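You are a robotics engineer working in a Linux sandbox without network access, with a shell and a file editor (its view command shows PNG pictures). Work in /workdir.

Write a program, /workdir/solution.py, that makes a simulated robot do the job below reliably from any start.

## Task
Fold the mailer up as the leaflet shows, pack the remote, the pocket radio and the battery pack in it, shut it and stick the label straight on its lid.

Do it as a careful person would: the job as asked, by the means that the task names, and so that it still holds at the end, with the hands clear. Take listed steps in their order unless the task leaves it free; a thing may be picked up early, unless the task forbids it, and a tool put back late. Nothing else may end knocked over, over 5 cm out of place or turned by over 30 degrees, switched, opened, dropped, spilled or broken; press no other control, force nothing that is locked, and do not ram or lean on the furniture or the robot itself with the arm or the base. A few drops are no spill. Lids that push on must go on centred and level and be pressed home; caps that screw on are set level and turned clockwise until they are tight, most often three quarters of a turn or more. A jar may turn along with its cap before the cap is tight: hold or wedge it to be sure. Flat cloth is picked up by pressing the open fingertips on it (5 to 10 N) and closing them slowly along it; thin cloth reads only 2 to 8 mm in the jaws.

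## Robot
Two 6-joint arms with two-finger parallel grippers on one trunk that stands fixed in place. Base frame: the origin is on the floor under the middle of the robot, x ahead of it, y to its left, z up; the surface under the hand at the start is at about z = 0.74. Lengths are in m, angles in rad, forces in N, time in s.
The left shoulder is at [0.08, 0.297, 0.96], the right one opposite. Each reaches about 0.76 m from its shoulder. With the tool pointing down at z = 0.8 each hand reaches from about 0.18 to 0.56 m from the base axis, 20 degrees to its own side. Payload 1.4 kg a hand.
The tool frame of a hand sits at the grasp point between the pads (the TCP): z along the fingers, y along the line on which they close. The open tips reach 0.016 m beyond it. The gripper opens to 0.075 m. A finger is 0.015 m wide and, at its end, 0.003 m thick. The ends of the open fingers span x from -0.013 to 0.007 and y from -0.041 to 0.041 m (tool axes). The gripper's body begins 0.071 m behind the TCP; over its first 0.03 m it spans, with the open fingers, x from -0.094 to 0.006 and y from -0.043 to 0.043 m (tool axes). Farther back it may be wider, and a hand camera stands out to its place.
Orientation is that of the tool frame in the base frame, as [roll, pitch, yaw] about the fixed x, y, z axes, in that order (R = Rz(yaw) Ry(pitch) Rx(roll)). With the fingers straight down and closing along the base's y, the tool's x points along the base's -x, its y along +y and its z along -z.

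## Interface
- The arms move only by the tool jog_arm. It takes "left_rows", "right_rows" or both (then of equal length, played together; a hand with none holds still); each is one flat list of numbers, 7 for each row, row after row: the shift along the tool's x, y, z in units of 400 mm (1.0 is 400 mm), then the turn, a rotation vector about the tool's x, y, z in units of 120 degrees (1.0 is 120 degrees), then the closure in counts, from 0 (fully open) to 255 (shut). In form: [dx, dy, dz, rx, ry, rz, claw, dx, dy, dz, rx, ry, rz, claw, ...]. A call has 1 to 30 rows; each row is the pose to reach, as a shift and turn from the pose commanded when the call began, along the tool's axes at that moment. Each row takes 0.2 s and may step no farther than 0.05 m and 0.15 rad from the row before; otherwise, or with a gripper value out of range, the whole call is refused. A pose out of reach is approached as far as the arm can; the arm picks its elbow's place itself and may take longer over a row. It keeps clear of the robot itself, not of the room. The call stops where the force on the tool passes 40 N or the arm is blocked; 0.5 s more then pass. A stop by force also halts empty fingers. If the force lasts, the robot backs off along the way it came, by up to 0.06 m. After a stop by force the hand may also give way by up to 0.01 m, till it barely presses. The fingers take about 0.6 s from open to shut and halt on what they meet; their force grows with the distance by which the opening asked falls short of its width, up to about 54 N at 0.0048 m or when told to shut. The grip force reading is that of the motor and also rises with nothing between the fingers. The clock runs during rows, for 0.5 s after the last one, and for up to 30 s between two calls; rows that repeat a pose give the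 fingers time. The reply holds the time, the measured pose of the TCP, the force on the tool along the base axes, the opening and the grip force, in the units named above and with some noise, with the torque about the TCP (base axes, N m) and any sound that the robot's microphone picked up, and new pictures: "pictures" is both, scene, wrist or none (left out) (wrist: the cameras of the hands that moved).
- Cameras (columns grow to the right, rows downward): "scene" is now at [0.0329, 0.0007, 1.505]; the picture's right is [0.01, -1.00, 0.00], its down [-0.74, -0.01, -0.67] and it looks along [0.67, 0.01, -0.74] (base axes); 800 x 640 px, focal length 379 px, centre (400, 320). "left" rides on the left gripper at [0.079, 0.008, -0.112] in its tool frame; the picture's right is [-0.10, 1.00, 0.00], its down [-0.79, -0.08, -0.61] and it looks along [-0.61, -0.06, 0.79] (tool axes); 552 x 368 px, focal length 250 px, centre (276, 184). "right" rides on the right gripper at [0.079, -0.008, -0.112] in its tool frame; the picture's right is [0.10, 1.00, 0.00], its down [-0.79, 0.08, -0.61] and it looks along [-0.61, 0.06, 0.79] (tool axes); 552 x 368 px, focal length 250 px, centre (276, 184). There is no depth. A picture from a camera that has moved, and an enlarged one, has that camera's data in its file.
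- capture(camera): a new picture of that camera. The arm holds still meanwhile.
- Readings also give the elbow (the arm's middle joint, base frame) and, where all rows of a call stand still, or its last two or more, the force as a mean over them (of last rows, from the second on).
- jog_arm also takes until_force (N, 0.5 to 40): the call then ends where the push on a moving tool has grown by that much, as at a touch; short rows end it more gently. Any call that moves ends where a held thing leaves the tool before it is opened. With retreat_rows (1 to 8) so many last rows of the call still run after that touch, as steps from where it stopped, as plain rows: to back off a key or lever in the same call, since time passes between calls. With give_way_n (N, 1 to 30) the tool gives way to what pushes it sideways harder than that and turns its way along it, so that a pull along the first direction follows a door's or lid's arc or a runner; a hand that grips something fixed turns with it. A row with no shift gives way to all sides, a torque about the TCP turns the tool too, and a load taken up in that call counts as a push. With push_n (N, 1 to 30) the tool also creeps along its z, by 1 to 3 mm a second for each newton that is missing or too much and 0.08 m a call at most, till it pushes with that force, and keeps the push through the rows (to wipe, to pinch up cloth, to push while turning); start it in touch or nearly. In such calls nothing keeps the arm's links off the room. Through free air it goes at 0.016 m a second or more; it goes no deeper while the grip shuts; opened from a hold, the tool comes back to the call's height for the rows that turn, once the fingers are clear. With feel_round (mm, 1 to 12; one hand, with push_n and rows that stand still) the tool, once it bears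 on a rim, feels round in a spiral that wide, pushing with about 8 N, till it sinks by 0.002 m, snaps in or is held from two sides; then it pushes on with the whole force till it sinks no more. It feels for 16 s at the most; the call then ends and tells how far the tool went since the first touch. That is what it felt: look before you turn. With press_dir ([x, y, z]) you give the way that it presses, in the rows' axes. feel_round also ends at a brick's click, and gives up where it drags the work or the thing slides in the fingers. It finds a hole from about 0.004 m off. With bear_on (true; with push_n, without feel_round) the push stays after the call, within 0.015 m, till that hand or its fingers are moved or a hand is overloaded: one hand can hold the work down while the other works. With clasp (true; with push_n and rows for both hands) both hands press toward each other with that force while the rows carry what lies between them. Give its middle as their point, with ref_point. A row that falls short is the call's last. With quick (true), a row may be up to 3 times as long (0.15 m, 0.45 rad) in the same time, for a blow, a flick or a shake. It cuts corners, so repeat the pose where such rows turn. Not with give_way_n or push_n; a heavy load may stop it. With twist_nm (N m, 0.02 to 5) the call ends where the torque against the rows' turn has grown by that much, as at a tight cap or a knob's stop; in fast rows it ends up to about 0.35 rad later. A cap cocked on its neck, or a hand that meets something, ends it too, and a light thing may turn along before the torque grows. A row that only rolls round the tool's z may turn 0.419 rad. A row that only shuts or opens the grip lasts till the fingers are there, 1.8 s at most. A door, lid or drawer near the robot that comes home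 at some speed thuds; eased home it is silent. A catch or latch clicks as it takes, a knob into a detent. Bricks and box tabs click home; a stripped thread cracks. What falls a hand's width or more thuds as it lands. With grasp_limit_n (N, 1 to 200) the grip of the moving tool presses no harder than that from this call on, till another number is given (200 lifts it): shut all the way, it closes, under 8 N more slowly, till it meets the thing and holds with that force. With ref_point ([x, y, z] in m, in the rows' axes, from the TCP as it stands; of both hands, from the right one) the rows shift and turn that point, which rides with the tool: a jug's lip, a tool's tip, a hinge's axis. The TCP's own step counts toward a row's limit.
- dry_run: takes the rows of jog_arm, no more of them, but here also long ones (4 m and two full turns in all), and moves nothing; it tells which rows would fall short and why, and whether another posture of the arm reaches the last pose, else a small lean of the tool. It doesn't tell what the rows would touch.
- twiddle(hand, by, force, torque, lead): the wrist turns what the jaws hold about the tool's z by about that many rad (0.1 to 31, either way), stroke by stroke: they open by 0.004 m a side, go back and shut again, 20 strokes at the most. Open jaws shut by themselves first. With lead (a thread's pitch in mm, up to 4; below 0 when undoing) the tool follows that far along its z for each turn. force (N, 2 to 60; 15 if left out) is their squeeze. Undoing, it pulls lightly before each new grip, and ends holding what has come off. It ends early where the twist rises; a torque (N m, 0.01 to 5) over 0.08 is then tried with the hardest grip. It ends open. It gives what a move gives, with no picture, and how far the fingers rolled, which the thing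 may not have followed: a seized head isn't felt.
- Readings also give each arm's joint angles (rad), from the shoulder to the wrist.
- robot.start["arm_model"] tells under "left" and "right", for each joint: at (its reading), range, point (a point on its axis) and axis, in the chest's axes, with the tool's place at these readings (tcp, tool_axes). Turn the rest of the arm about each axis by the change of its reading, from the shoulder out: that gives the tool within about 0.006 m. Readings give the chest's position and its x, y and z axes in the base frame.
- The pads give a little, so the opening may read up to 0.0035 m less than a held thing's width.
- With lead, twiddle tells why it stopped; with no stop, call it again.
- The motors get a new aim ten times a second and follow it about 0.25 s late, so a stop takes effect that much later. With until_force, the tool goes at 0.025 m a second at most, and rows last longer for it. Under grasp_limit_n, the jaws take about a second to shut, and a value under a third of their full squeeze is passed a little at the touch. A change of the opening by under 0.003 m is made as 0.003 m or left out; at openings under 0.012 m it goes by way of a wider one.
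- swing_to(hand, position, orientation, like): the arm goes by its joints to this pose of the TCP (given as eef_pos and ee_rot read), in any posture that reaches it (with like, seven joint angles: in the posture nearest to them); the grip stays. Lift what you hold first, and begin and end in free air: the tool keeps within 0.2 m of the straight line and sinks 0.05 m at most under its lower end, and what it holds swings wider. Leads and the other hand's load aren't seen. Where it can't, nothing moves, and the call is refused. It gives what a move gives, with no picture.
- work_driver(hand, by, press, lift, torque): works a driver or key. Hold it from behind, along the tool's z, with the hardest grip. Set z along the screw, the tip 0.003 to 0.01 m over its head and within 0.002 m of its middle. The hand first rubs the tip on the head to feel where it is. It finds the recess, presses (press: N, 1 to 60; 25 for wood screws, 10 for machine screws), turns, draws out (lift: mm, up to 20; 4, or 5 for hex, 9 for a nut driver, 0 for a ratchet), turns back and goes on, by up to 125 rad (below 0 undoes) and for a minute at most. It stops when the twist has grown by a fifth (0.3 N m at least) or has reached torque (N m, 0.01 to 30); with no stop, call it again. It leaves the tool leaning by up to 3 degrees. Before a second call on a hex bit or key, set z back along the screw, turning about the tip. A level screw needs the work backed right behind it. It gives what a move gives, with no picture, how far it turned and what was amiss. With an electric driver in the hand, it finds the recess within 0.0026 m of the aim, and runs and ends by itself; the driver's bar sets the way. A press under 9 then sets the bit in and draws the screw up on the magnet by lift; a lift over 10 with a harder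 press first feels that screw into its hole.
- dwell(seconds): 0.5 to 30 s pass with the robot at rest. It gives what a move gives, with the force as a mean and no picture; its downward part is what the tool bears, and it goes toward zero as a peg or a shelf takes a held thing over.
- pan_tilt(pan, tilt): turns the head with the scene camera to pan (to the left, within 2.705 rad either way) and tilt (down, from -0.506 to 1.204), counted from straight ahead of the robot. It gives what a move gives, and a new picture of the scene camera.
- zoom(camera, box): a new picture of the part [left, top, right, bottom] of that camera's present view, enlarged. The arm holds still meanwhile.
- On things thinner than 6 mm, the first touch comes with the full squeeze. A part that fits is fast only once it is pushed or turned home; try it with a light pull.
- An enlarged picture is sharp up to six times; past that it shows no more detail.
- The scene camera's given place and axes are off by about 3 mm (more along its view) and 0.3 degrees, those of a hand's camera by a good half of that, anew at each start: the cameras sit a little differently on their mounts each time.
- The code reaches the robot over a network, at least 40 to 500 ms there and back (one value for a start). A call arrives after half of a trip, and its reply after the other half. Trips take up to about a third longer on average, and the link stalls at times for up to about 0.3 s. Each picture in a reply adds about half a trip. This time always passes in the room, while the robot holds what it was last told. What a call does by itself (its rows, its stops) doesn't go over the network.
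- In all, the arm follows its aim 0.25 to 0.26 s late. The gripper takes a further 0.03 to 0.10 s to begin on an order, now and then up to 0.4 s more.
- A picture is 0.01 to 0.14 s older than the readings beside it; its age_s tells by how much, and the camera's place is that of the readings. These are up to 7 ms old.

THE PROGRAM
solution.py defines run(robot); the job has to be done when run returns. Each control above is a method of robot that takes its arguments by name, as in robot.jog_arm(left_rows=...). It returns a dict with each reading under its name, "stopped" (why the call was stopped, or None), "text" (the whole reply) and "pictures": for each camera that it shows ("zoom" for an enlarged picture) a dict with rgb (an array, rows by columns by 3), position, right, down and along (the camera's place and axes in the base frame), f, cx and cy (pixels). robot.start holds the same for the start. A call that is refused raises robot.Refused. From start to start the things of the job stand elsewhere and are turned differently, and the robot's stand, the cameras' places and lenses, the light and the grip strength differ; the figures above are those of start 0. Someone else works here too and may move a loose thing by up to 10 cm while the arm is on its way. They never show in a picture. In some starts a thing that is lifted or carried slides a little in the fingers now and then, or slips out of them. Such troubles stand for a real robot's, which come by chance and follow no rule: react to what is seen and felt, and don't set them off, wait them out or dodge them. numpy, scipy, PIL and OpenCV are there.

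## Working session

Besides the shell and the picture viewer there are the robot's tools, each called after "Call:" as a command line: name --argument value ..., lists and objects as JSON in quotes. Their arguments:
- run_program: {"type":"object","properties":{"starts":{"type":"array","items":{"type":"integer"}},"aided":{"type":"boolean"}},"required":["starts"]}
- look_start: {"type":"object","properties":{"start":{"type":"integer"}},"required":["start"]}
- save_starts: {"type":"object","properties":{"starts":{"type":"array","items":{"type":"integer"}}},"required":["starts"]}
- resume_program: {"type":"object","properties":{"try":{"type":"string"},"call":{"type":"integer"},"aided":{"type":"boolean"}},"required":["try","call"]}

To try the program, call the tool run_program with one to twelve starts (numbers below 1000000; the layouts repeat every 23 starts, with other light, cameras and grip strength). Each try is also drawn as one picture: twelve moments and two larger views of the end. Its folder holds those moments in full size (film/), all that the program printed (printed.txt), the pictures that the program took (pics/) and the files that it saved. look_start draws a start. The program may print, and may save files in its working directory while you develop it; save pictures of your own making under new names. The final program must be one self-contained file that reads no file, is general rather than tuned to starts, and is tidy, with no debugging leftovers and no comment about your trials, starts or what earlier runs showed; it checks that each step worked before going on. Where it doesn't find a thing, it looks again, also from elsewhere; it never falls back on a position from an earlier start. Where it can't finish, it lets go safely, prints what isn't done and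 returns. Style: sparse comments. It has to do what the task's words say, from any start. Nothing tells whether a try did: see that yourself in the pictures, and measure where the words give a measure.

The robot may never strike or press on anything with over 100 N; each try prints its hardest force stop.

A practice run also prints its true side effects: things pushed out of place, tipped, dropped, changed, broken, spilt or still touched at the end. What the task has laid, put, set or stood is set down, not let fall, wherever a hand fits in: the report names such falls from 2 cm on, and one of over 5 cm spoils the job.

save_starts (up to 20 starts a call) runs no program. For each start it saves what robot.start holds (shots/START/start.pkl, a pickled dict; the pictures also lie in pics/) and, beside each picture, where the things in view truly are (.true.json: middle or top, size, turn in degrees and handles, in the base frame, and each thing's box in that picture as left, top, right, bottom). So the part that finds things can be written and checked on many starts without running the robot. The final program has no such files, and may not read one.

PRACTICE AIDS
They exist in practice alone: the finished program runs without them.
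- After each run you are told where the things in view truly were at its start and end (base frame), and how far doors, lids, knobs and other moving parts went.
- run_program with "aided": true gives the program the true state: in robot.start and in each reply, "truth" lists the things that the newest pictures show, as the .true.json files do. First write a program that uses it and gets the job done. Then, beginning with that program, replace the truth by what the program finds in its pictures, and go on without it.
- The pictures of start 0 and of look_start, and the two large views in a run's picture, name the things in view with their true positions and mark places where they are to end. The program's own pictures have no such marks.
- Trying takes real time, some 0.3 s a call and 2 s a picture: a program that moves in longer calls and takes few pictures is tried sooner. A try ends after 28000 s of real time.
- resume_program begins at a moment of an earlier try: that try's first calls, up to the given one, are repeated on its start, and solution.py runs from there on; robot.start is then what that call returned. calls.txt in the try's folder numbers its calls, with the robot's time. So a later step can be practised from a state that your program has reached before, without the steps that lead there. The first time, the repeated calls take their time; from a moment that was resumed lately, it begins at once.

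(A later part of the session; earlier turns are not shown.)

```bash
cd /workdir; grep -v "^15[3-9]\|^16\|CHECK" runs/038_start5/printed.txt | sed -E "s/'//g; s/ aim \[[^]]*\]//; s/fearR: 8[89], //; s/, bearR: 92//" | cut -c1-230
```

```text
  choose the front wall left [20, 35, 20] room 10 slack 0.97
  choose a place to hold the mailer right [70, 0, 180, 20, 0] room -1 slack 0.90 arm:-1@0/fin13 front:-1@5/fin12 fearR:3@5/fin15
64 hold r [71.5 -6.4  2.9] F [ 0.6 -4.3 17.9] (0.397, -0.042, -87.0, 0) {front: 18, back: 45} 
66 front 86 l [-40.5 -23.9  67.3] F [-5.3 -8.7  1.3] (0.404, -0.039, -91.0, 0) {front: 85, back: 44} 
70 LOOK 0 front {front: 47, back: 43}
  choose the front wall left [20, 35, 20] room 11 slack 1.01
  choose a place to hold the mailer right [70, 32, 180, 28, 0] room 7 slack 0.90
73 hold r [70.8 26.6  3. ] F [ 2.5 -3.7 19. ] (0.404, -0.039, -91.0, 0) {front: 47, back: 43} 
75 front 140 l [-36.9  15.7  53.9] F [-5.5 -6.3  6.8] (0.407, -0.037, -92.0, 0) {front: 136, fearR: -3, back: 43, fearL: -3} 
79 LOOK 1 front {front: 78, back: 43}
  choose the lid left [8, -40, -120] room -6 slack 0.14 wingL:-6@1/fin15 lid:-3@3/fin12 flap:3@4/body12
  choose a place to hold the mailer right [205, 10, 180, 35, 0] room 21 slack 0.48
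82 hold r [206.3   5.5   4.2] F [ 0.3 -5.1 18.8] (0.408, -0.037, -92.0, 0) {wingL: 10} 
83 138 139.7342944226372 l [-45.4  21.7  42.6] F [-1.1  1.8 10.3] (0.407, -0.037, -92.0, 0) {back: 138, bearL: -4, lid: 2, wingL: 10, bearR: -4, front: 78} 
84 pressed 12.0 148.46427210864613 l [-46.1  15.1  36.2] F [-3.8  2.3 14.5] (0.407, -0.037, -92.0, 0) {back: 146, bearL: -19, lid: 2, wingL: 10, bearR: -19, front: 78} 
85 pressed 14.214291156541549 153.28925662826768 l [-45.9  12.2  32. ] F [-2.4  3.7 16.6] (0.407, -0.037, -92.0, 0) {back: 149, bearL: -30, lid: 2, wingL: 10, bearR: -30, front: 78} 
86 pressed 14.498588505234476 156.56431922225104 l [-46.1  10.6  29. ] F [-2.6  2.4 15.7] (0.407, -0.037, -92.0, 0) {back: 152, bearL: -42, lid: 2, wingL: 10, bearR: -42, front: 78} 
87 pressed 13.472860816334059 160.43010511636493 l [-46.    8.9  25.3] F [-3.9 -3.  13.3] (0.407, -0.037, -92.0, 0) {back: 157, bearL: -58, lid: -2, wingL: 6, front: 74, bearR: -58} 
88 pressed 10.900818769788089 161.83899927092733 l [-45.9   8.9  23.8] F [-2.5 -0.7 10.2] (0.407, -0.037, -92.0, 0) {back: 158, bearL: -66, lid: -3, wingL: 6, front: 70, bearR: -66} 
89 pressed 7.9008187697880885 161.75815529114948 l [-45.7   9.3  23.7] F [-1.5 -0.8  7.7] (0.407, -0.037, -92.0, 0) {back: 159, bearL: -68, lid: -3, wingL: 6, front: 69, bearR: -68} 
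90 pressed 4.9008187697880885 160.42256730474253 l [-44.9  10.   25. ] F [-0.8  0.2  4.8] (0.407, -0.037, -92.0, 0) {back: 158, bearL: -67, lid: -2, wingL: 6, front: 69, bearR: -67} 
93 LOOK 2 back {wingL: 6, bearL: -36, bearR: -36, back: 96}
98 clamped 0.0022 l [-19.4 -61.8  11.3] F [ 0.  -0.9  0.9] (0.409, -0.041, -92.0, 0) {front: 89, back: 93, bearL: -36, wingL: 6} 
  choose the lid right [100, 65, 0] room 13 slack 0.54
101 leant r [ 71.2 124.5 150.6] F [ 1.3 -2.7 -0.4] (0.409, -0.04, -92.0, 4) {front: 93, lid: -3, bearR: -36, back: 65} 
103 LOOK 3 back {front: 90, lid: -2, back: 81, bearR: -35}
  choose an ear right [25, 0, 45, 135] room 8 slack 0.34
106 fearR r [ 63.5 -37.5  28.1] F [ 2.   3.7 -0.8] (0.409, -0.041, -92.0, 0) {fearR: 152, front: 90, back: 81, bearR: -35} 
109 LOOK 4 fearR {front: 90, bearR: -35, back: 81}
  choose an ear right [-5, -50, 55, 45] room -4 slack 0.61 feeder:-4@0/body2 bearR:-4@0/fin9 fearR:-3@6/fin12
111 bearR r [61.8 45.6 32.1] F [ 2.7 -3.8  2.8] (0.41, -0.041, -92.0, 0) {bearR: 157, front: 89, back: 81, fearR: 89} 
114 LOOK 5 bearR {front: 89, back: 81}
120 LOOK 6  {bearR: 92}
123 clamped 0.0022 r [ 19.6 -64.9   8.6] F [ 1.3 -2.7  0.2] (0.416, -0.046, -92.0, 0) {front: 90, back: 83} 
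  choose an ear left [25, 0, 45, 135] room 7 slack 0.51
126 fearL l [-65.1 -37.9  28.4] F [-0.6 -1.2  1. ] (0.415, -0.046, -92.0, 0) {fearL: 150, front: 90, bearL: -30, back: 83} 
129 LOOK 7 fearL {front: 90, fearL: 88, bearL: -30, back: 83}
  choose an ear left [-5, -35, 63, 90] room -1 slack 0.45 bearL:-1@0/fin9 remote:1@0/body3 wingL:3@6/body0 fearL:3@6/fin12
131 bearL l [-62.6  46.1  34.2] F [-2.3 -1.4  3.8] (0.415, -0.046, -92.0, 0) {bearL: 151, front: 90, fearL: 88, back: 75, wingL: 7} 
134 LOOK 8 bearL {front: 90, bearL: 88, fearL: 88, wingL: 7}
  choose the side left [-15, 20] room 13 slack 0.49
136 tilted r [ 26.6 -65.6  29.8] F [-1.4  0.5 -3. ] (0.414, -0.052, -92.0, 8) {front: 85, outerR: 5, fearL: 88, back: 75} 
139 outer up l [-96.  -14.2  58.9] F [-4.5 -1.  -0.3] (0.418, -0.055, -94.0, 0) {topL: 7, front: 90, fearL: 91, outerL: 90, innerL: 6, bearL: 91, wingL: 7} 
140 fold (90, 5, 15, 35, 0, 5) l [-93.1 -16.5  89.1] F [-0.9 -0.  -2.7] (0.418, -0.055, -94.0, 0) {front: 90, innerL: 6, topL: 7, fearL: 90, outerL: 90, bearL: 90, wingL: 7} 
141 fold (90, 10, 38, 32, 0, 5) l [-84.6 -18.9 112.2] F [-2.  -0.4 -2.8] (0.418, -0.055, -94.0, 0) {front: 90, innerL: 8, topL: 10, fearL: 90, outerL: 90, bearL: 90, wingL: 7} 
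142 fold (90, 35, 38, 25, 0, 5) l [-73.  -18.9 103.4] F [-2.7 -3.7  1.4] (0.418, -0.055, -94.0, 0) {front: 90, innerL: 16, topL: 20, fearL: 90, outerL: 90, bearL: 92, wingL: 7} 
143 fold (90, 60, 38, 20, 0, 5) l [-61.6 -18.9  90.7] F [-2.7 -4.4  4. ] (0.418, -0.055, -94.0, 0) {front: 90, innerL: 20, topL: 41, fearL: 90, outerL: 90, bearL: 94, wingL: 7} 
144 fold (80, 85, 38, 20, 0, 5) l [-71.4 -17.2  78.9] F [2.3 1.4 3.3] (0.418, -0.055, -94.0, 0) {front: 90, innerL: 19, topL: 68, fearL: 89, outerL: 80, bearL: 88, wingL: 7} 
145 fold (70, 105, 38, 20, 0, 5) l [-75.3 -16.4  76.2] F [2.7 1.5 7. ] (0.418, -0.055, -94.0, 0) {front: 90, innerL: 23, topL: 70, fearL: 89, outerL: 78, bearL: 88, wingL: 7} 
146 fold (62, 118, 38, 20, 0, 5) l [-76.7 -16.4  75.9] F [3.9 0.2 7.8] (0.418, -0.055, -94.0, 0) {front: 90, innerL: 24, topL: 70, fearL: 89, outerL: 77, bearL: 86, wingL: 7} 
147 held l [-77.2 -16.6  75.6] F [3.4 0.2 7.6] (0.418, -0.055, -94.0, 0) {front: 90, innerL: 24, topL: 70, fearL: 89, outerL: 76, bearL: 86, wingL: 7} 
149 LOOK 9 outerL topL innerL {front: 90, innerL: 11, topL: 40, outerL: 49, fearL: 88, bearL: 83, wingL: 7}
  choose the lid left [165, 50, 45, 75] room -7 slack 0.57 wingL:-7@2/fin8 lid:-3@2/fin4 flap:-0@2/fin7
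151 back upright l [-76.3  59.5 155. ] F [ 1.7 13.3 -0.6] (0.418, -0.054, -94.0, 3) {front: 92, wingL: -10, lid: 8, innerL: 11, flap: -2, back: 92, fearL: 88} 
  choose the side left [-15, 20] room 1 slack 0.76 flap:1@3/arm7 arm:2@3/fin15
```

View /workdir/runs/038_start5/sheet.png

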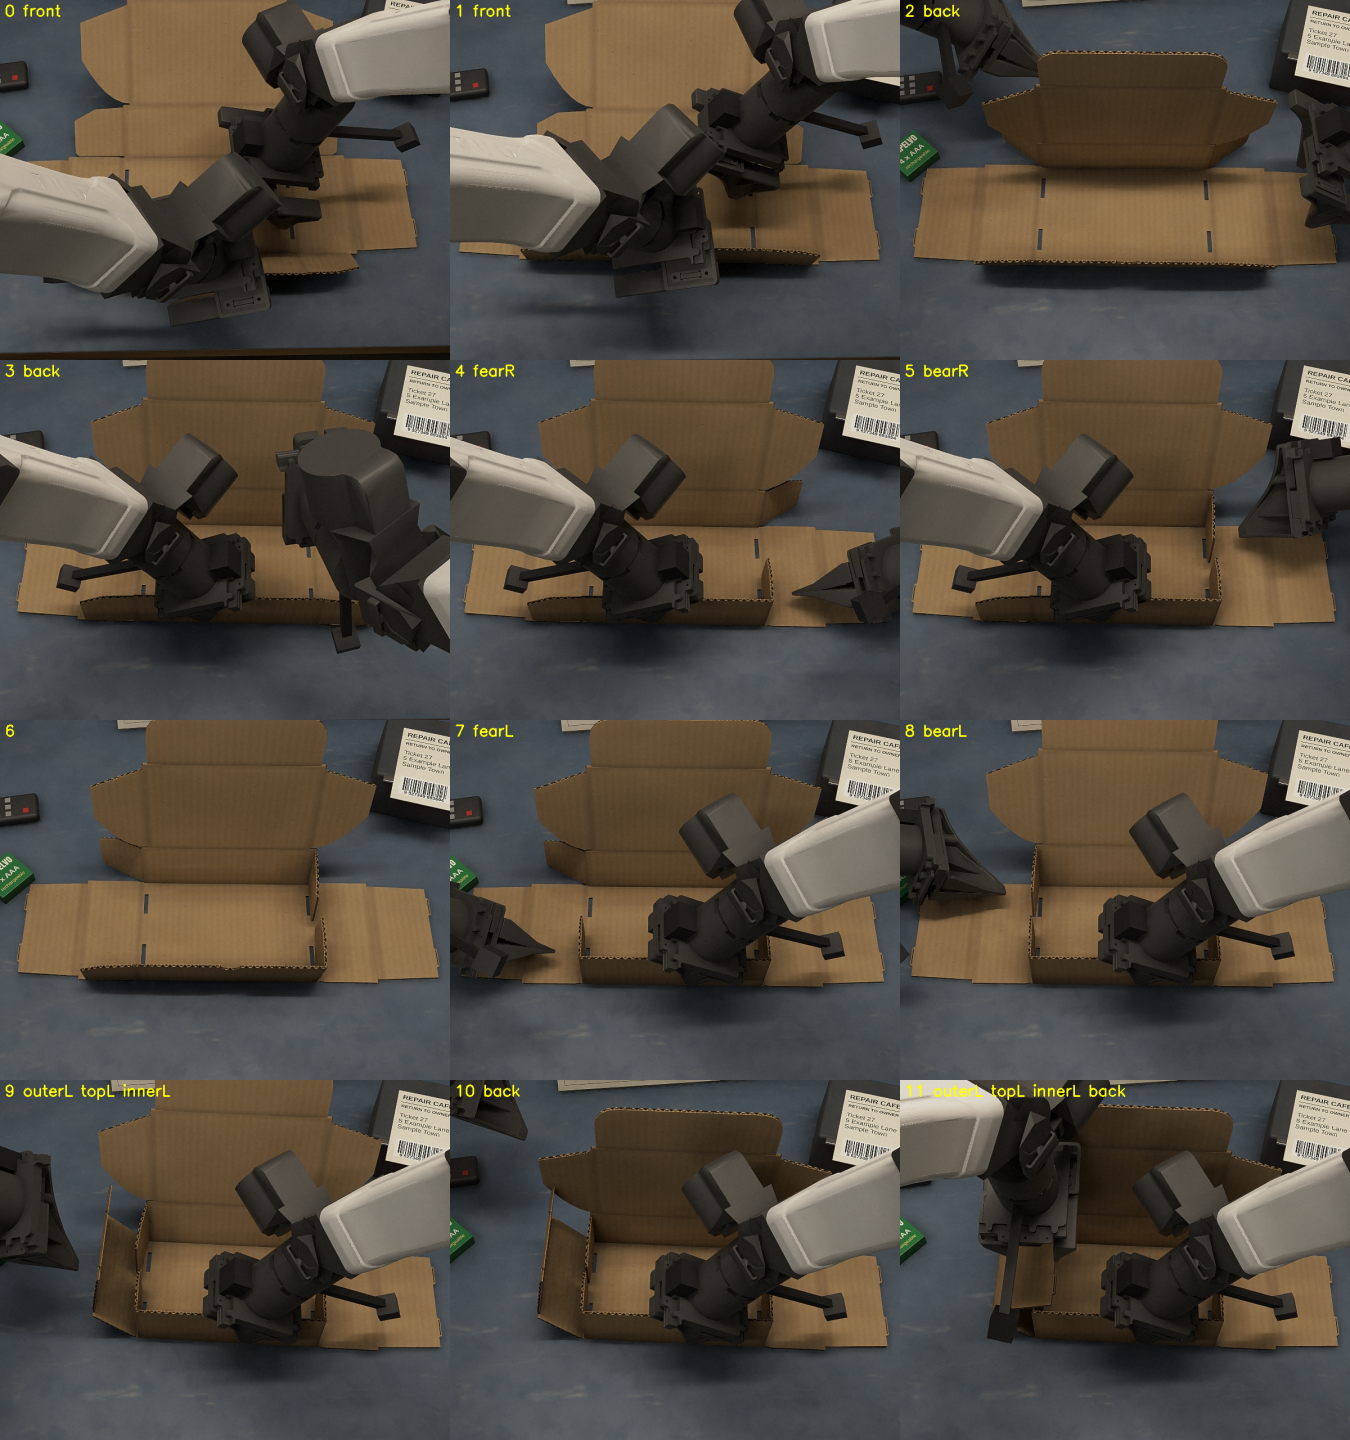

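```bash
cd /workdir && ls && wc -l src/*.py
```

```text
build.py
pics
runs
shots
solution.py
src
start0
tmp
  108 src/a_core.py
  104 src/b_model.py
  331 src/c_robot.py
  135 src/d_see.py
  109 src/e_survey.py
   89 src/f_plan.py
   85 src/f_slide.py
  349 src/g_fold.py
  143 src/x_dev.py
 1453 total
```

```bash
cd /workdir && cat src/a_core.py src/b_model.py
```

```text
import numpy as np
import cv2
from scipy.optimize import least_squares
from scipy.spatial.transform import Rotation

HANDS = ('left', 'right')
UP = np.array([0.0, 0.0, 1.0])
rad = np.radians


def vec(*a):
    return np.array(a, float)


def unit(v):
    v = np.asarray(v, float)
    return v / np.linalg.norm(v)


def rot(v):
    return cv2.Rodrigues(np.asarray(v, float))[0]


def rotvec(R):
    return Rotation.from_matrix(R).as_rotvec()


def pose(R=np.eye(3), p=(0, 0, 0)):
    T = np.eye(4)
    T[:3, :3], T[:3, 3] = R, p
    return T


def inv(T):
    return pose(T[:3, :3].T, -T[:3, :3].T @ T[:3, 3])


def apply(T, P):
    return np.asarray(P, float) @ T[:3, :3].T + T[:3, 3]


def hinge(point, axis, angle):
    R = rot(np.asarray(axis, float) * angle)
    return pose(R, point - R @ point)


def blend(A, B, t):
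    R = rot(rotvec(B[:3, :3] @ A[:3, :3].T) * t) @ A[:3, :3]
    return pose(R, A[:3, 3] + (B[:3, 3] - A[:3, 3]) * t)


def apart(A, B):
    return np.linalg.norm(A[:3, 3] - B[:3, 3]), np.linalg.norm(rotvec(A[:3, :3].T @ B[:3, :3]))


def wrap(a, period=2 * np.pi):
    return (a + period / 2) % period - period / 2


def read_pose(reply, hand):
    return pose(Rotation.from_euler('xyz', reply[hand + '_ee_rot']).as_matrix(), reply[hand + '_eef_pos'])


class Chain:
    """Kinematics of one arm, in the base frame."""
    JOINTS = [0, 1, 3, 4, 5, 6]

    def __init__(self, start, hand):
        m = start['arm_model'][hand]
        chest = pose(np.array(start['chest axes']).T, start['chest position'])
        pick = lambda key: np.array(m[key], float)[self.JOINTS]
        self.at, self.range = pick('at'), pick('range')
        self.point = apply(chest, pick('point'))
        self.axis = np.array([unit(chest[:3, :3] @ a) for a in pick('axis')])
        self.tool = chest @ pose(Rotation.from_matrix(np.array(m['tool_axes']).T).as_matrix(), m['tcp'])

    def links(self, q):
        """How far each link has moved from where it was at the start; q may be a stack of postures."""
        twist = np.zeros((6, 4, 4))
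        twist[:, :3, :3] = np.cross(np.eye(3), self.axis[:, None])
        twist[:, :3, 3] = np.cross(self.point, self.axis)
        d = (q - self.at)[..., None, None]
        T = np.eye(4) + np.sin(d) * twist + (1 - np.cos(d)) * (twist @ twist)
        for k in range(1, 6):
            T[..., k, :, :] = T[..., k - 1, :, :] @ T[..., k, :, :]
        return T

    def frames(self, q):
        T = self.links(q)
        points = (T[..., :3, :3] @ self.point[..., None])[..., 0] + T[..., :3, 3]
        return T[..., 5, :, :] @ self.tool, points, (T[..., :3, :3] @ self.axis[..., None])[..., 0]

    def solve(self, goal, q, margin=0.0, offset=0.0):
        lo, hi = self.range[:, 0] + margin + offset, self.range[:, 1] - margin + offset
        shape, goal = goal.shape[:-2], goal.reshape(-1, 4, 4)
        q = np.clip(np.broadcast_to(q, shape + (6,)), lo, hi).reshape(-1, 6)
        miss, open_ = np.zeros(len(q)), np.arange(len(q))
        for _ in range(30):
            T, points, axes = self.frames(q[open_])
            e = np.c_[goal[open_, :3, 3] - T[:, :3, 3], 0.2 * rotvec(goal[open_, :3, :3] @ T[:, :3, :3].transpose(0, 2, 1))]
            miss[open_] = np.linalg.norm(e, axis=1)
            J = np.concatenate([np.cross(axes, T[:, None, :3, 3] - points), 0.2 * axes], 2)
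            step = np.linalg.solve(J @ J.transpose(0, 2, 1) + 2e-5 * np.eye(6), J @ e[..., None])[..., 0]
            q[open_] = np.clip(q[open_] + step * 0.4 / np.maximum(np.abs(step).max(1, keepdims=True), 0.4), lo, hi)
            open_ = open_[miss[open_] > 1e-4]
            if not len(open_):
                break
        return q.reshape(shape + (6,)), miss.reshape(shape)


# ---------------------------------------------------------------- the mailer
CARD = 0.003


def mirrored(half):
    return half + [(-x, y) for x, y in half[::-1]]


def make_panels():
    """name: (parent, point on the crease, axis, outline), in the flat blank's frame (lid toward +y)."""
    notch = [(10.2 * np.cos(a), -129.3 + 10.2 * np.sin(a)) for a in rad([75, 45, 20, 0])]
    round_ = [(65.5 + 22 * np.cos(a), 291 + 22 * np.sin(a)) for a in rad([0, 22, 45, 68, 90])]
    ear = [(100, 67.5), (157, 67.5), (160.4, 71), (160.4, 110.8), (134, 124.8), (100, 127.2)]
    wing = [(92.3, 131.4), (104.7, 134), (117.8, 142), (130, 155), (140, 170), (148, 184.5), (148, 227), (92.3, 246.7)]
    table = {
        'base': (None, (0, 0), (1, 0), mirrored([(103.2, -64), (103.2, 64)])),
        'front': ('base', (0, -64), (-1, 0), mirrored(notch + [(100, -129.3), (100, -64)])),
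        'back': ('base', (0, 64), (1, 0), mirrored([(100, 64), (100, 129.2)])),
        'lid': ('back', (0, 129.2), (1, 0), mirrored([(92.3, 129.2), (92.3, 253.3)])),
        'flap': ('lid', (0, 253.3), (1, 0), mirrored([(87.5, 253.3)] + round_))}
    for side, s in (('L', -1), ('R', 1)):
        for name, parent, x, outline in (
                ('fear', 'front', 100, [(x, -y) for x, y in ear[::-1]]),
                ('bear', 'back', 100, ear),
                ('wing', 'lid', 92.3, wing),
                ('outer', 'base', 103.2, [(103.2, -65.5), (168.2, -65.5), (168.2, 65.5), (103.2, 65.5)]),
                ('top', 'outer' + side, 168.2, [(168.2, -61.5), (175, -61.4), (175, 61.4), (168.2, 61.5)]),
                ('inner', 'top' + side, 175, [(175, -61.4), (238.6, -58.5), (238.6, 58.5), (175, 61.4)])):
            table[name + side] = (parent, (s * x, 0), (0, -s), [(s * a, b) for a, b in outline[::s]])
    return {n: (p, vec(*c, 500 * CARD) / 1000, vec(*a, 0), np.array(o) / 1000) for n, (p, c, a, o) in table.items()}


PANELS = make_panels()


def panel_frames(B, angles):
    F = {}
    for name, (parent, point, axis, _) in PANELS.items():
        F[name] = B if parent is None else F[parent] @ hinge(point, axis, rad(angles.get(name, 0.0)))
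    return F


def inside(poly, P):
    a, b = poly, np.roll(poly, -1, 0)
    x, y = P[:, :1], P[:, 1:2]
    with np.errstate(divide='ignore', invalid='ignore'):
        cross = ((a[:, 1] > y) != (b[:, 1] > y)) & (x < a[:, 0] + (y - a[:, 1]) * (b[:, 0] - a[:, 0]) / (b[:, 1] - a[:, 1]))
    return cross.sum(1) % 2 == 1


def make_rims(step=0.005):
    """Per panel: points along its outline, their outward normals, and whether the rim is a cut edge."""
    rims = {}
    for name, (_, _, _, poly) in PANELS.items():
        P, N = [], []
        for a, b in zip(poly, np.roll(poly, -1, 0)):
            n = max(1, int(np.linalg.norm(b - a) / step))
            P += [a + (b - a) * (i + 0.5) / n for i in range(n)]
            N += [unit([b[1] - a[1], a[0] - b[0]])] * n
        P, N = np.array(P), np.array(N)
        cut = ~np.any([inside(o[3], P + 0.001 * N) for o in PANELS.values()], 0)
        rims[name] = (np.c_[P, np.zeros(len(P))], np.c_[N, np.zeros(len(P))], cut)
    return rims


RIMS = make_rims()


class View:
    """A picture and its camera."""

    def __init__(self, pic, T=None):
        self.rgb, self.f, self.c = pic['rgb'], pic['f'], vec(pic['cx'] - 0.5, pic['cy'] - 0.5)
        R = Rotation.from_matrix(np.array([pic['right'], pic['down'], pic['along']]).T).as_matrix()
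        self.T = pose(R, pic['position']) if T is None else T
        self.h, self.w = self.rgb.shape[:2]

    def project(self, P, T=None):
        Q = apply(inv(self.T if T is None else T), P)
        return Q[..., :2] / np.maximum(Q[..., 2:], 0.01) * self.f + self.c

    def on_plane(self, uv, z):
        uv = np.asarray(uv, float)
        d = np.concatenate([(uv - self.c) / self.f, np.ones(uv.shape[:-1] + (1,))], -1) @ self.T[:3, :3].T
        return self.T[:3, 3] + d * (z - self.T[2, 3]) / d[..., 2:]

    def sample(self, image, uv):
        uv = uv.astype(np.float32)
        return cv2.remap(image, uv[..., 0], uv[..., 1], cv2.INTER_LINEAR, borderMode=cv2.BORDER_REPLICATE)


def panel_blocks(B, angles, skip=()):
    """Thin blocks that cover the panels; a wing takes two."""
    blocks = []
    for name, T in panel_frames(B, angles).items():
        if name in skip:
            continue
        outline = PANELS[name][3]
        wing = name.startswith('wing')
        for part in (outline[abs(outline[:, 0]) < 0.12], outline[outline[:, 1] > 0.16]) if wing else [outline]:
            blocks.append((T @ pose(p=(*(part.max(0) + part.min(0)) / 2, CARD / 2)), vec(*np.ptp(part, axis=0) / 2, CARD / 2)))
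    return blocks
```

```bash
cd /workdir && cat src/c_robot.py
```

```text
# ---------------------------------------------------------------- the robot
TABLE = 0.74
TIP = 0.016
OPEN, SHUT = 0, 255
STIFFNESS = vec(80, 80, 80, 15, 10, 10)
LAG = vec(2.8, 6.0, 5.0, 2.6, 3.6, 3.8) / 1000


class Trouble(Exception):
    pass


def claw_for(gap):
    return float(np.clip(255 * (1 - gap / 0.075), 0, 255))


def gap_for(claw):
    return 0.075 * (1 - claw / SHUT)


def tool_at(tip, along, x_hint):
    """Tool pose with the shut fingertips at tip, the fingers along `along` and the camera toward x_hint."""
    z = unit(along)
    x = unit(x_hint - z * (z @ x_hint))
    return pose(np.array([x, np.cross(z, x), z]).T, tip - TIP * z)


def heading(azimuth, tilt):
    """Unit vector that leans from straight down by tilt toward azimuth (degrees)."""
    a, t = rad(azimuth), rad(tilt)
    return vec(np.sin(t) * np.cos(a), np.sin(t) * np.sin(a), -np.cos(t))


def shifted(T, d):
    return pose(T[:3, :3], T[:3, 3] + d)


def hand_hulls(gap):
    """Convex pieces of the gripper, in the tool frame."""
    def slabs(*cuts):
        return np.array([(x, y, z) for z, xs, ys in cuts for x in xs for y in ys]) / 1000
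    h, out = 500 * gap, []
    for s in (-1, 1):
        cuts = [(15, (-6, 6.5), (s * h, s * (h + 2.5))), (-15, (-35, 7), (s * h, s * (h + 8))),
                (-58, (-78, 7), (s * (h + 3), s * (h + 27))), (-76, (-94, 7), (s * (h + 3), s * (h + 27)))]
        out += [slabs(*cuts[:2]), slabs(*cuts[1:])]
    return out + [slabs((-68, (-94, 7), (-45, 45)), (-98, (-94, 7), (-45, 45))),
                  slabs((-98, (-92, -15), (-29, 29)), (-160, (-73, -15), (-29, 29))),
                  slabs((-117, (-15, 75), (-12, 12)), (-127, (-15, 75), (-12, 12))),
                  slabs((-104, (72, 100), (-20, 20)), (-136, (72, 100), (-20, 20)))]


# Balls that cover an arm stretched ahead: link, x, z, radius (mm).
STRETCHED = vec(0, 0, np.pi / 2, 0, np.pi / 2, 0)
ARM_BALLS = np.array([(2, 80, 1224, 55), (2, 135, 1275, 40), (2, 190, 1284, 36), (2, 245, 1284, 36), (2, 295, 1284, 38),
                      (2, 338, 1277, 47), (3, 366, 1313, 35), (3, 399, 1345, 42), (4, 408, 1284, 36), (5, 445, 1284, 32)])


FINGER_BALLS = [(x, y, z, r, room) for xs, y, z, r, room in (
    ((-3, 3.5), 1.5, 12, 3.5, -99), ((-13, 3), 2.5, 2, 4, -99), ((-26, -12, 2.5), 4, -12, 5, -3), ((-39, -20, 0), 7, -28, 7.5, 0),
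    ((-55, -30, -4), 12, -47, 11, 4), ((-76, -42, -6), 15, -66, 13, 8)) for x in xs]
BODY_BALLS = ([(x, y, -83, 16, 8) for x in (-80, -55, -31, -7) for y in (-31, 31)] + [(-44, 0, -120, 30, 8)]
              + [(x, 0, -120, r, 8) for x, r in ((5, 13), (30, 12), (55, 12), (86, 22))])
# The clearance that each ball should have while the fingertips work.
ROOM = np.array([12] * len(ARM_BALLS) + [b[4] for b in BODY_BALLS + 2 * FINGER_BALLS]) / 1000


def hand_balls(gap):
    fingers = [(x, s * (500 * gap + y), z, r) for s in (-1, 1) for x, y, z, r, _ in FINGER_BALLS]
    return np.array([b[:4] for b in BODY_BALLS] + fingers) / 1000


def gap_to_balls(A, B):
    """For each ball of A, the gap to the nearest ball of B."""
    B = B.reshape(-1, 4)
    d = (A[..., :3] ** 2).sum(-1)[..., None] + (B[:, :3] ** 2).sum(1) - 2 * A[..., :3] @ B[:, :3].T
    return (np.sqrt(np.maximum(d, 0)) - B[:, 3]).min(-1) - A[..., 3]


def gap_to_blocks(A, blocks):
    """For each ball, the gap to the nearest block; a block is (pose, half sizes)."""
    gap = np.full(A.shape[:-1], np.inf)
    for T, half in blocks:
        d = abs((A[..., :3] - T[:3, 3]) @ T[:3, :3]) - half
        gap = np.minimum(gap, np.sqrt((np.maximum(d, 0) ** 2).sum(-1)) + np.minimum(d.max(-1), 0))
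    return gap - A[..., 3]


# The table, the robot's own stand, and the limits of the room ahead and to the right.
FIXED = [(pose(p=middle), vec(1, 1, 1)) for middle in ((0.5, 0, TABLE - 1), (0.175 - 1, 0, 0.872 - 1), (1.76, 0, 1), (0.5, -1.62, 1))]


class Arm:
    """One arm, with a model of how its true pose differs from its readings."""

    def __init__(self, start, hand):
        self.hand, self.side = hand, 1 if hand == 'left' else -1
        self.chain = Chain(start, hand)
        self.error = np.zeros(12)
        self.q = self.chain.at
        self.order = read_pose(start, hand)
        self.lead = np.zeros(6)
        self.claw = claw_for(start[hand + '_finger_gap'])
        self.mount = inv(self.order) @ View(start['pictures'][hand]).T
        self.camera, self.sights, self.fingertips = self.mount, [], []
        self.read(start)
        self.aim_q = self.q

    def read(self, reply):
        seed = np.array(reply[self.hand + '_joint angles'])[Chain.JOINTS]
        self.q = self.chain.solve(read_pose(reply, self.hand), seed, -0.1)[0]
        self.gap, self.force = reply[self.hand + '_finger_gap'], np.array(reply[self.hand + '_wrist_force'])

    def stand(self, e):
        return pose(rot(e[:3]), e[3:6] + self.chain.point[0] - rot(e[:3]) @ self.chain.point[0])

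    def true(self, q, e=None):
        e = self.error if e is None else e
        return self.stand(e) @ self.chain.frames(q + e[6:12])[0]

    def joints_for(self, T, seed, margin=0.02):
        off = self.error[6:12]
        q, miss = self.chain.solve(inv(self.stand(self.error)) @ T, seed + off, margin, off)
        return q - off, miss

    def jacobian(self, q, point):
        _, points, axes = self.chain.frames(q + self.error[6:])
        return np.cross(axes, point - points).T

    def pressing(self, T, force, point=None):
        """The aim with which the soft joints hold the tool at T while it exerts this force."""
        q = self.joints_for(T, self.aim_q)[0]
        return self.true(q + self.jacobian(q, apply(T, [0, 0, TIP]) if point is None else point).T @ force / STIFFNESS)

    def balls(self, q, gap):
        """Middles and radii of balls that cover the arm and hand."""
        home, hand = self.chain.links(STRETCHED), hand_balls(gap)
        P = np.vstack([[apply(inv(home[k]), vec(x, 300 * self.side, z) / 1000) for k, x, z, _ in ARM_BALLS], apply(self.chain.tool, hand[:, :3])])
        T = (self.stand(self.error) @ self.chain.links(q + self.error[6:]))[..., np.r_[ARM_BALLS[:, 0], [5] * len(hand)], :3, :]
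        out = np.empty(T.shape[:-2] + (4,))
        out[..., :3], out[..., 3] = np.einsum('...ij,...j', T, np.c_[P, np.ones(len(P))]), np.r_[ARM_BALLS[:, 3] / 1000, hand[:, 3]]
        return out

    def slack(self, q):
        """How far the nearest joint is from its limit; a nearly straight elbow counts as a limit."""
        return np.minimum(q - self.chain.range[:, 0] - [0, 0, 0.35, 0, 0, 0], self.chain.range[:, 1] - q).min(-1)

    @property
    def now(self):
        return self.true(self.q)

    @property
    def aim(self):
        return self.true(self.aim_q)

    @property
    def tip(self):
        return apply(self.now, [0, 0, TIP])

    def calibrate(self):
        """Fit the error model, and the camera's place on the hand, to the camera poses seen so far."""
        spread = np.r_[[0.015] * 3, [0.015] * 3, 0.008, 0.008, 0.008, 0.08, 0.008, 0.08]

        def misfit(x):
            camera = self.mount @ pose(rot(x[12:15]), x[15:])
            out = [x[:12] / spread, x[12:15] / 0.003, x[15:] / 0.002]
            for point, ray in self.fingertips:
                seen = apply(inv(camera), point)
                out.append((seen[:2] / seen[2] - ray) / 0.002)
            for q, T, W in self.sights:
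                D = inv(T) @ self.true(q, x) @ camera
                out.append(W @ np.r_[rotvec(D[:3, :3]), D[:3, 3]])
            return np.concatenate(out)
        fit = least_squares(misfit, np.r_[self.error, np.zeros(6)], loss='soft_l1', f_scale=2.0)
        self.error = fit.x[:12]
        self.camera = self.mount @ pose(rot(fit.x[12:15]), fit.x[15:])
        return fit.fun[18 + 2 * len(self.fingertips):].reshape(-1, 6)


class Robot:
    def __init__(self, robot):
        self.robot, self.calls = robot, 0
        self.left, self.right = (Arm(robot.start, h) for h in HANDS)
        self.arms = (self.left, self.right)
        self.head_fix = np.eye(4)
        self.head = View(robot.start['pictures']['scene'])
        self.heard = []

    def call(self, name, **args):
        self.calls += 1
        self.reply = getattr(self.robot, name)(**args)
        self.odd(name)
        if 'left_eef_pos' in self.reply:
            for arm in self.arms:
                arm.read(self.reply)
        return self.reply

    def odd(self, name):
        lines = [l for l in self.reply['text'].split('\n') if l and not l.startswith(('clock', 'left_', 'right_', 'chest', 'head pan', 'left joints', 'right joints', 'stops so far', 'taken')) and 'cx and cy' not in l]
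        if lines:
            print('  !', self.calls, name, lines)

    def swing(self, arm, q):
        P = arm.chain.frames(q)[0]
        self.call('swing_to', hand=arm.hand, position=P[:3, 3].tolist(), orientation=Rotation.from_matrix(P[:3, :3]).as_euler('xyz').tolist(),
                  like=np.insert(q, 2, 0).tolist())
        arm.aim_q, arm.order, arm.lead = q, P, np.zeros(6)

    def turn_head(self, target):
        d = target - self.head.T[:3, 3]
        tilt = min(1.2, np.arctan2(-d[2], np.hypot(d[0], d[1])))
        self.head = View(self.call('pan_tilt', pan=float(np.arctan2(d[1], d[0])), tilt=float(tilt))['pictures']['scene'])
        return self.head

    def overview(self, points=None, margin=0.1):
        """A picture of the head camera, enlarged round the given points."""
        if points is None:
            view = View(self.call('capture', camera='scene')['pictures']['scene'])
        else:
            uv = self.head.project(points, self.head_fix @ self.head.T)
            middle, size = (uv.max(0) + uv.min(0)) / 2, np.ptp(uv, axis=0) * (1 + 2 * margin)
            half = np.clip(max(size[0] / 10, size[1] / 8), 13.4, 79) * vec(5, 4)
            middle = np.clip(middle, half, vec(self.head.w, self.head.h) - half)
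            view = View(self.call('zoom', camera='scene', box=[int(round(b)) for b in np.r_[middle - half, middle + half]])['pictures']['zoom'])
        view.T = self.head_fix @ self.head.T
        return view

    def hand_view(self, arm, reply=None):
        reply = reply or self.call('capture', camera=arm.hand)
        return View(reply['pictures'][arm.hand], arm.now @ arm.camera)

    def play(self, plans, **options):
        """Run rows given per arm as lists of (joint angles, claw)."""
        count = max(len(p) for p in plans.values())
        pieces = -(-count // 30)
        size = -(-count // pieces)
        pictures = options.pop('pictures', 'none')
        for first in range(0, count, size):
            args = {}
            for arm, plan in plans.items():
                rows, origin = [], inv(arm.order)
                for i in range(first, min(count, first + size)):
                    q, arm.claw = plan[min(i, len(plan) - 1)]
                    arm.lead = np.clip(arm.lead + (q - arm.aim_q) / 0.004, -1, 1)
                    arm.aim_q, arm.order = q, arm.chain.frames(q + LAG * arm.lead)[0]
                    D = origin @ arm.order
                    rows += [*(D[:3, 3] / 0.4), *(rotvec(D[:3, :3]) / rad(120)), arm.claw]
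                args[arm.hand + '_rows'] = [float(r) for r in rows]
            reply = self.call('jog_arm', pictures=pictures if first + size >= count else 'none', **args, **options)
            short = [a for a in plans if a.hand + ' hand out of reach' in reply['text']]
            for arm in self.arms if reply['stopped'] else short:
                if reply['stopped']:
                    arm.aim_q, arm.order, arm.lead = arm.q, arm.chain.frames(arm.q)[0], np.zeros(6)
                else:
                    self.swing(arm, arm.q)
            if reply['stopped'] or short:
                break
        return reply

    def move(self, ways, speed=0.15, rest=0, **options):
        """Move along straight pieces. ways: per arm a list of poses, or of (pose, claw); the lists run in step."""
        ways = {a: [w if isinstance(w, tuple) else (w, None) for w in (way if isinstance(way, list) else [way])]
                for a, way in ways.items()}
        plans = {a: [(a.aim_q, a.claw)] for a in ways}
        for k in range(max(len(w) for w in ways.values())):
            legs, n = {}, 1
            for arm, way in ways.items():
                q, claw = plans[arm][-1]
                here = arm.true(q)
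                goal, new = way[k] if k < len(way) else (here, None)
                d, a = apart(here, goal)
                n = max(n, int(np.ceil(max(d / (0.2 * speed), a / min(0.11, 1.3 * speed)) - 1e-6)))
                legs[arm] = here, goal, claw, claw if new is None else new
            for arm, (here, goal, claw, new) in legs.items():
                for i in range(1, n + 1):
                    q, miss = arm.joints_for(blend(here, goal, i / n), plans[arm][-1][0])
                    self.note_miss(arm, miss, k)
                    plans[arm].append((q, claw + (new - claw) * i / n))
        return self.play({a: p[1:] + [p[-1]] * rest for a, p in plans.items()}, **options)

    def note_miss(self, arm, miss, k):
        if miss > 0.003:
            raise Trouble(f'a pose is out of the {arm.hand} arm\'s reach ({k}, {miss:.3f})')

    def glide(self, routes, **options):
        """Move by the joints. routes: per arm a list of (posture, claw)."""
        plans = {}
        for arm, route in routes.items():
            plan = [(arm.aim_q, arm.claw)]
            for goal, claw in route:
                n = max(1, int(abs(claw - plan[-1][1]) / 80))
                while True:
                    Q = np.linspace(plan[-1][0], goal, n + 1)
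                    T = arm.true(Q)
                    worst = max(max(np.divide(apart(A, B), (0.04, 0.12))) for A, B in zip(T, T[1:]))
                    if worst <= 1:
                        break
                    n = max(n + 1, int(n * worst))
                plan += list(zip(Q, np.linspace(plan[-1][1], claw, n + 1)))[1:]
            plans[arm] = plan[1:]
        return self.play(plans, **options)

    def travel(self, goals, **options):
        """Move by the joints, through free air."""
        routes = {}
        for arm, goal in goals.items():
            goal, claw = goal if isinstance(goal, tuple) else (goal, arm.claw)
            q, miss = arm.joints_for(goal, arm.chain.at)
            self.note_miss(arm, miss, -1)
            routes[arm] = [(q, claw)]
        return self.glide(routes, **options)

    def wait(self, seconds):
        self.call('dwell', seconds=seconds)

    def grip(self, claws, **options):
        return self.play({a: [(a.aim_q, c)] for a, c in claws.items()}, **options)

    def settle(self, goals, within=0.001, tries=3):
        """Trim the aim until the hands are at their goals."""
        for _ in range(tries):
            ways = {}
            for arm, goal in goals.items():
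                e = apply(goal, [0, 0, TIP]) - arm.tip
                if np.linalg.norm(e) > within:
                    ways[arm] = shifted(arm.aim, 0.7 * e * min(1, 0.01 / np.linalg.norm(e)))
            if not ways:
                return
            self.move(ways)
```

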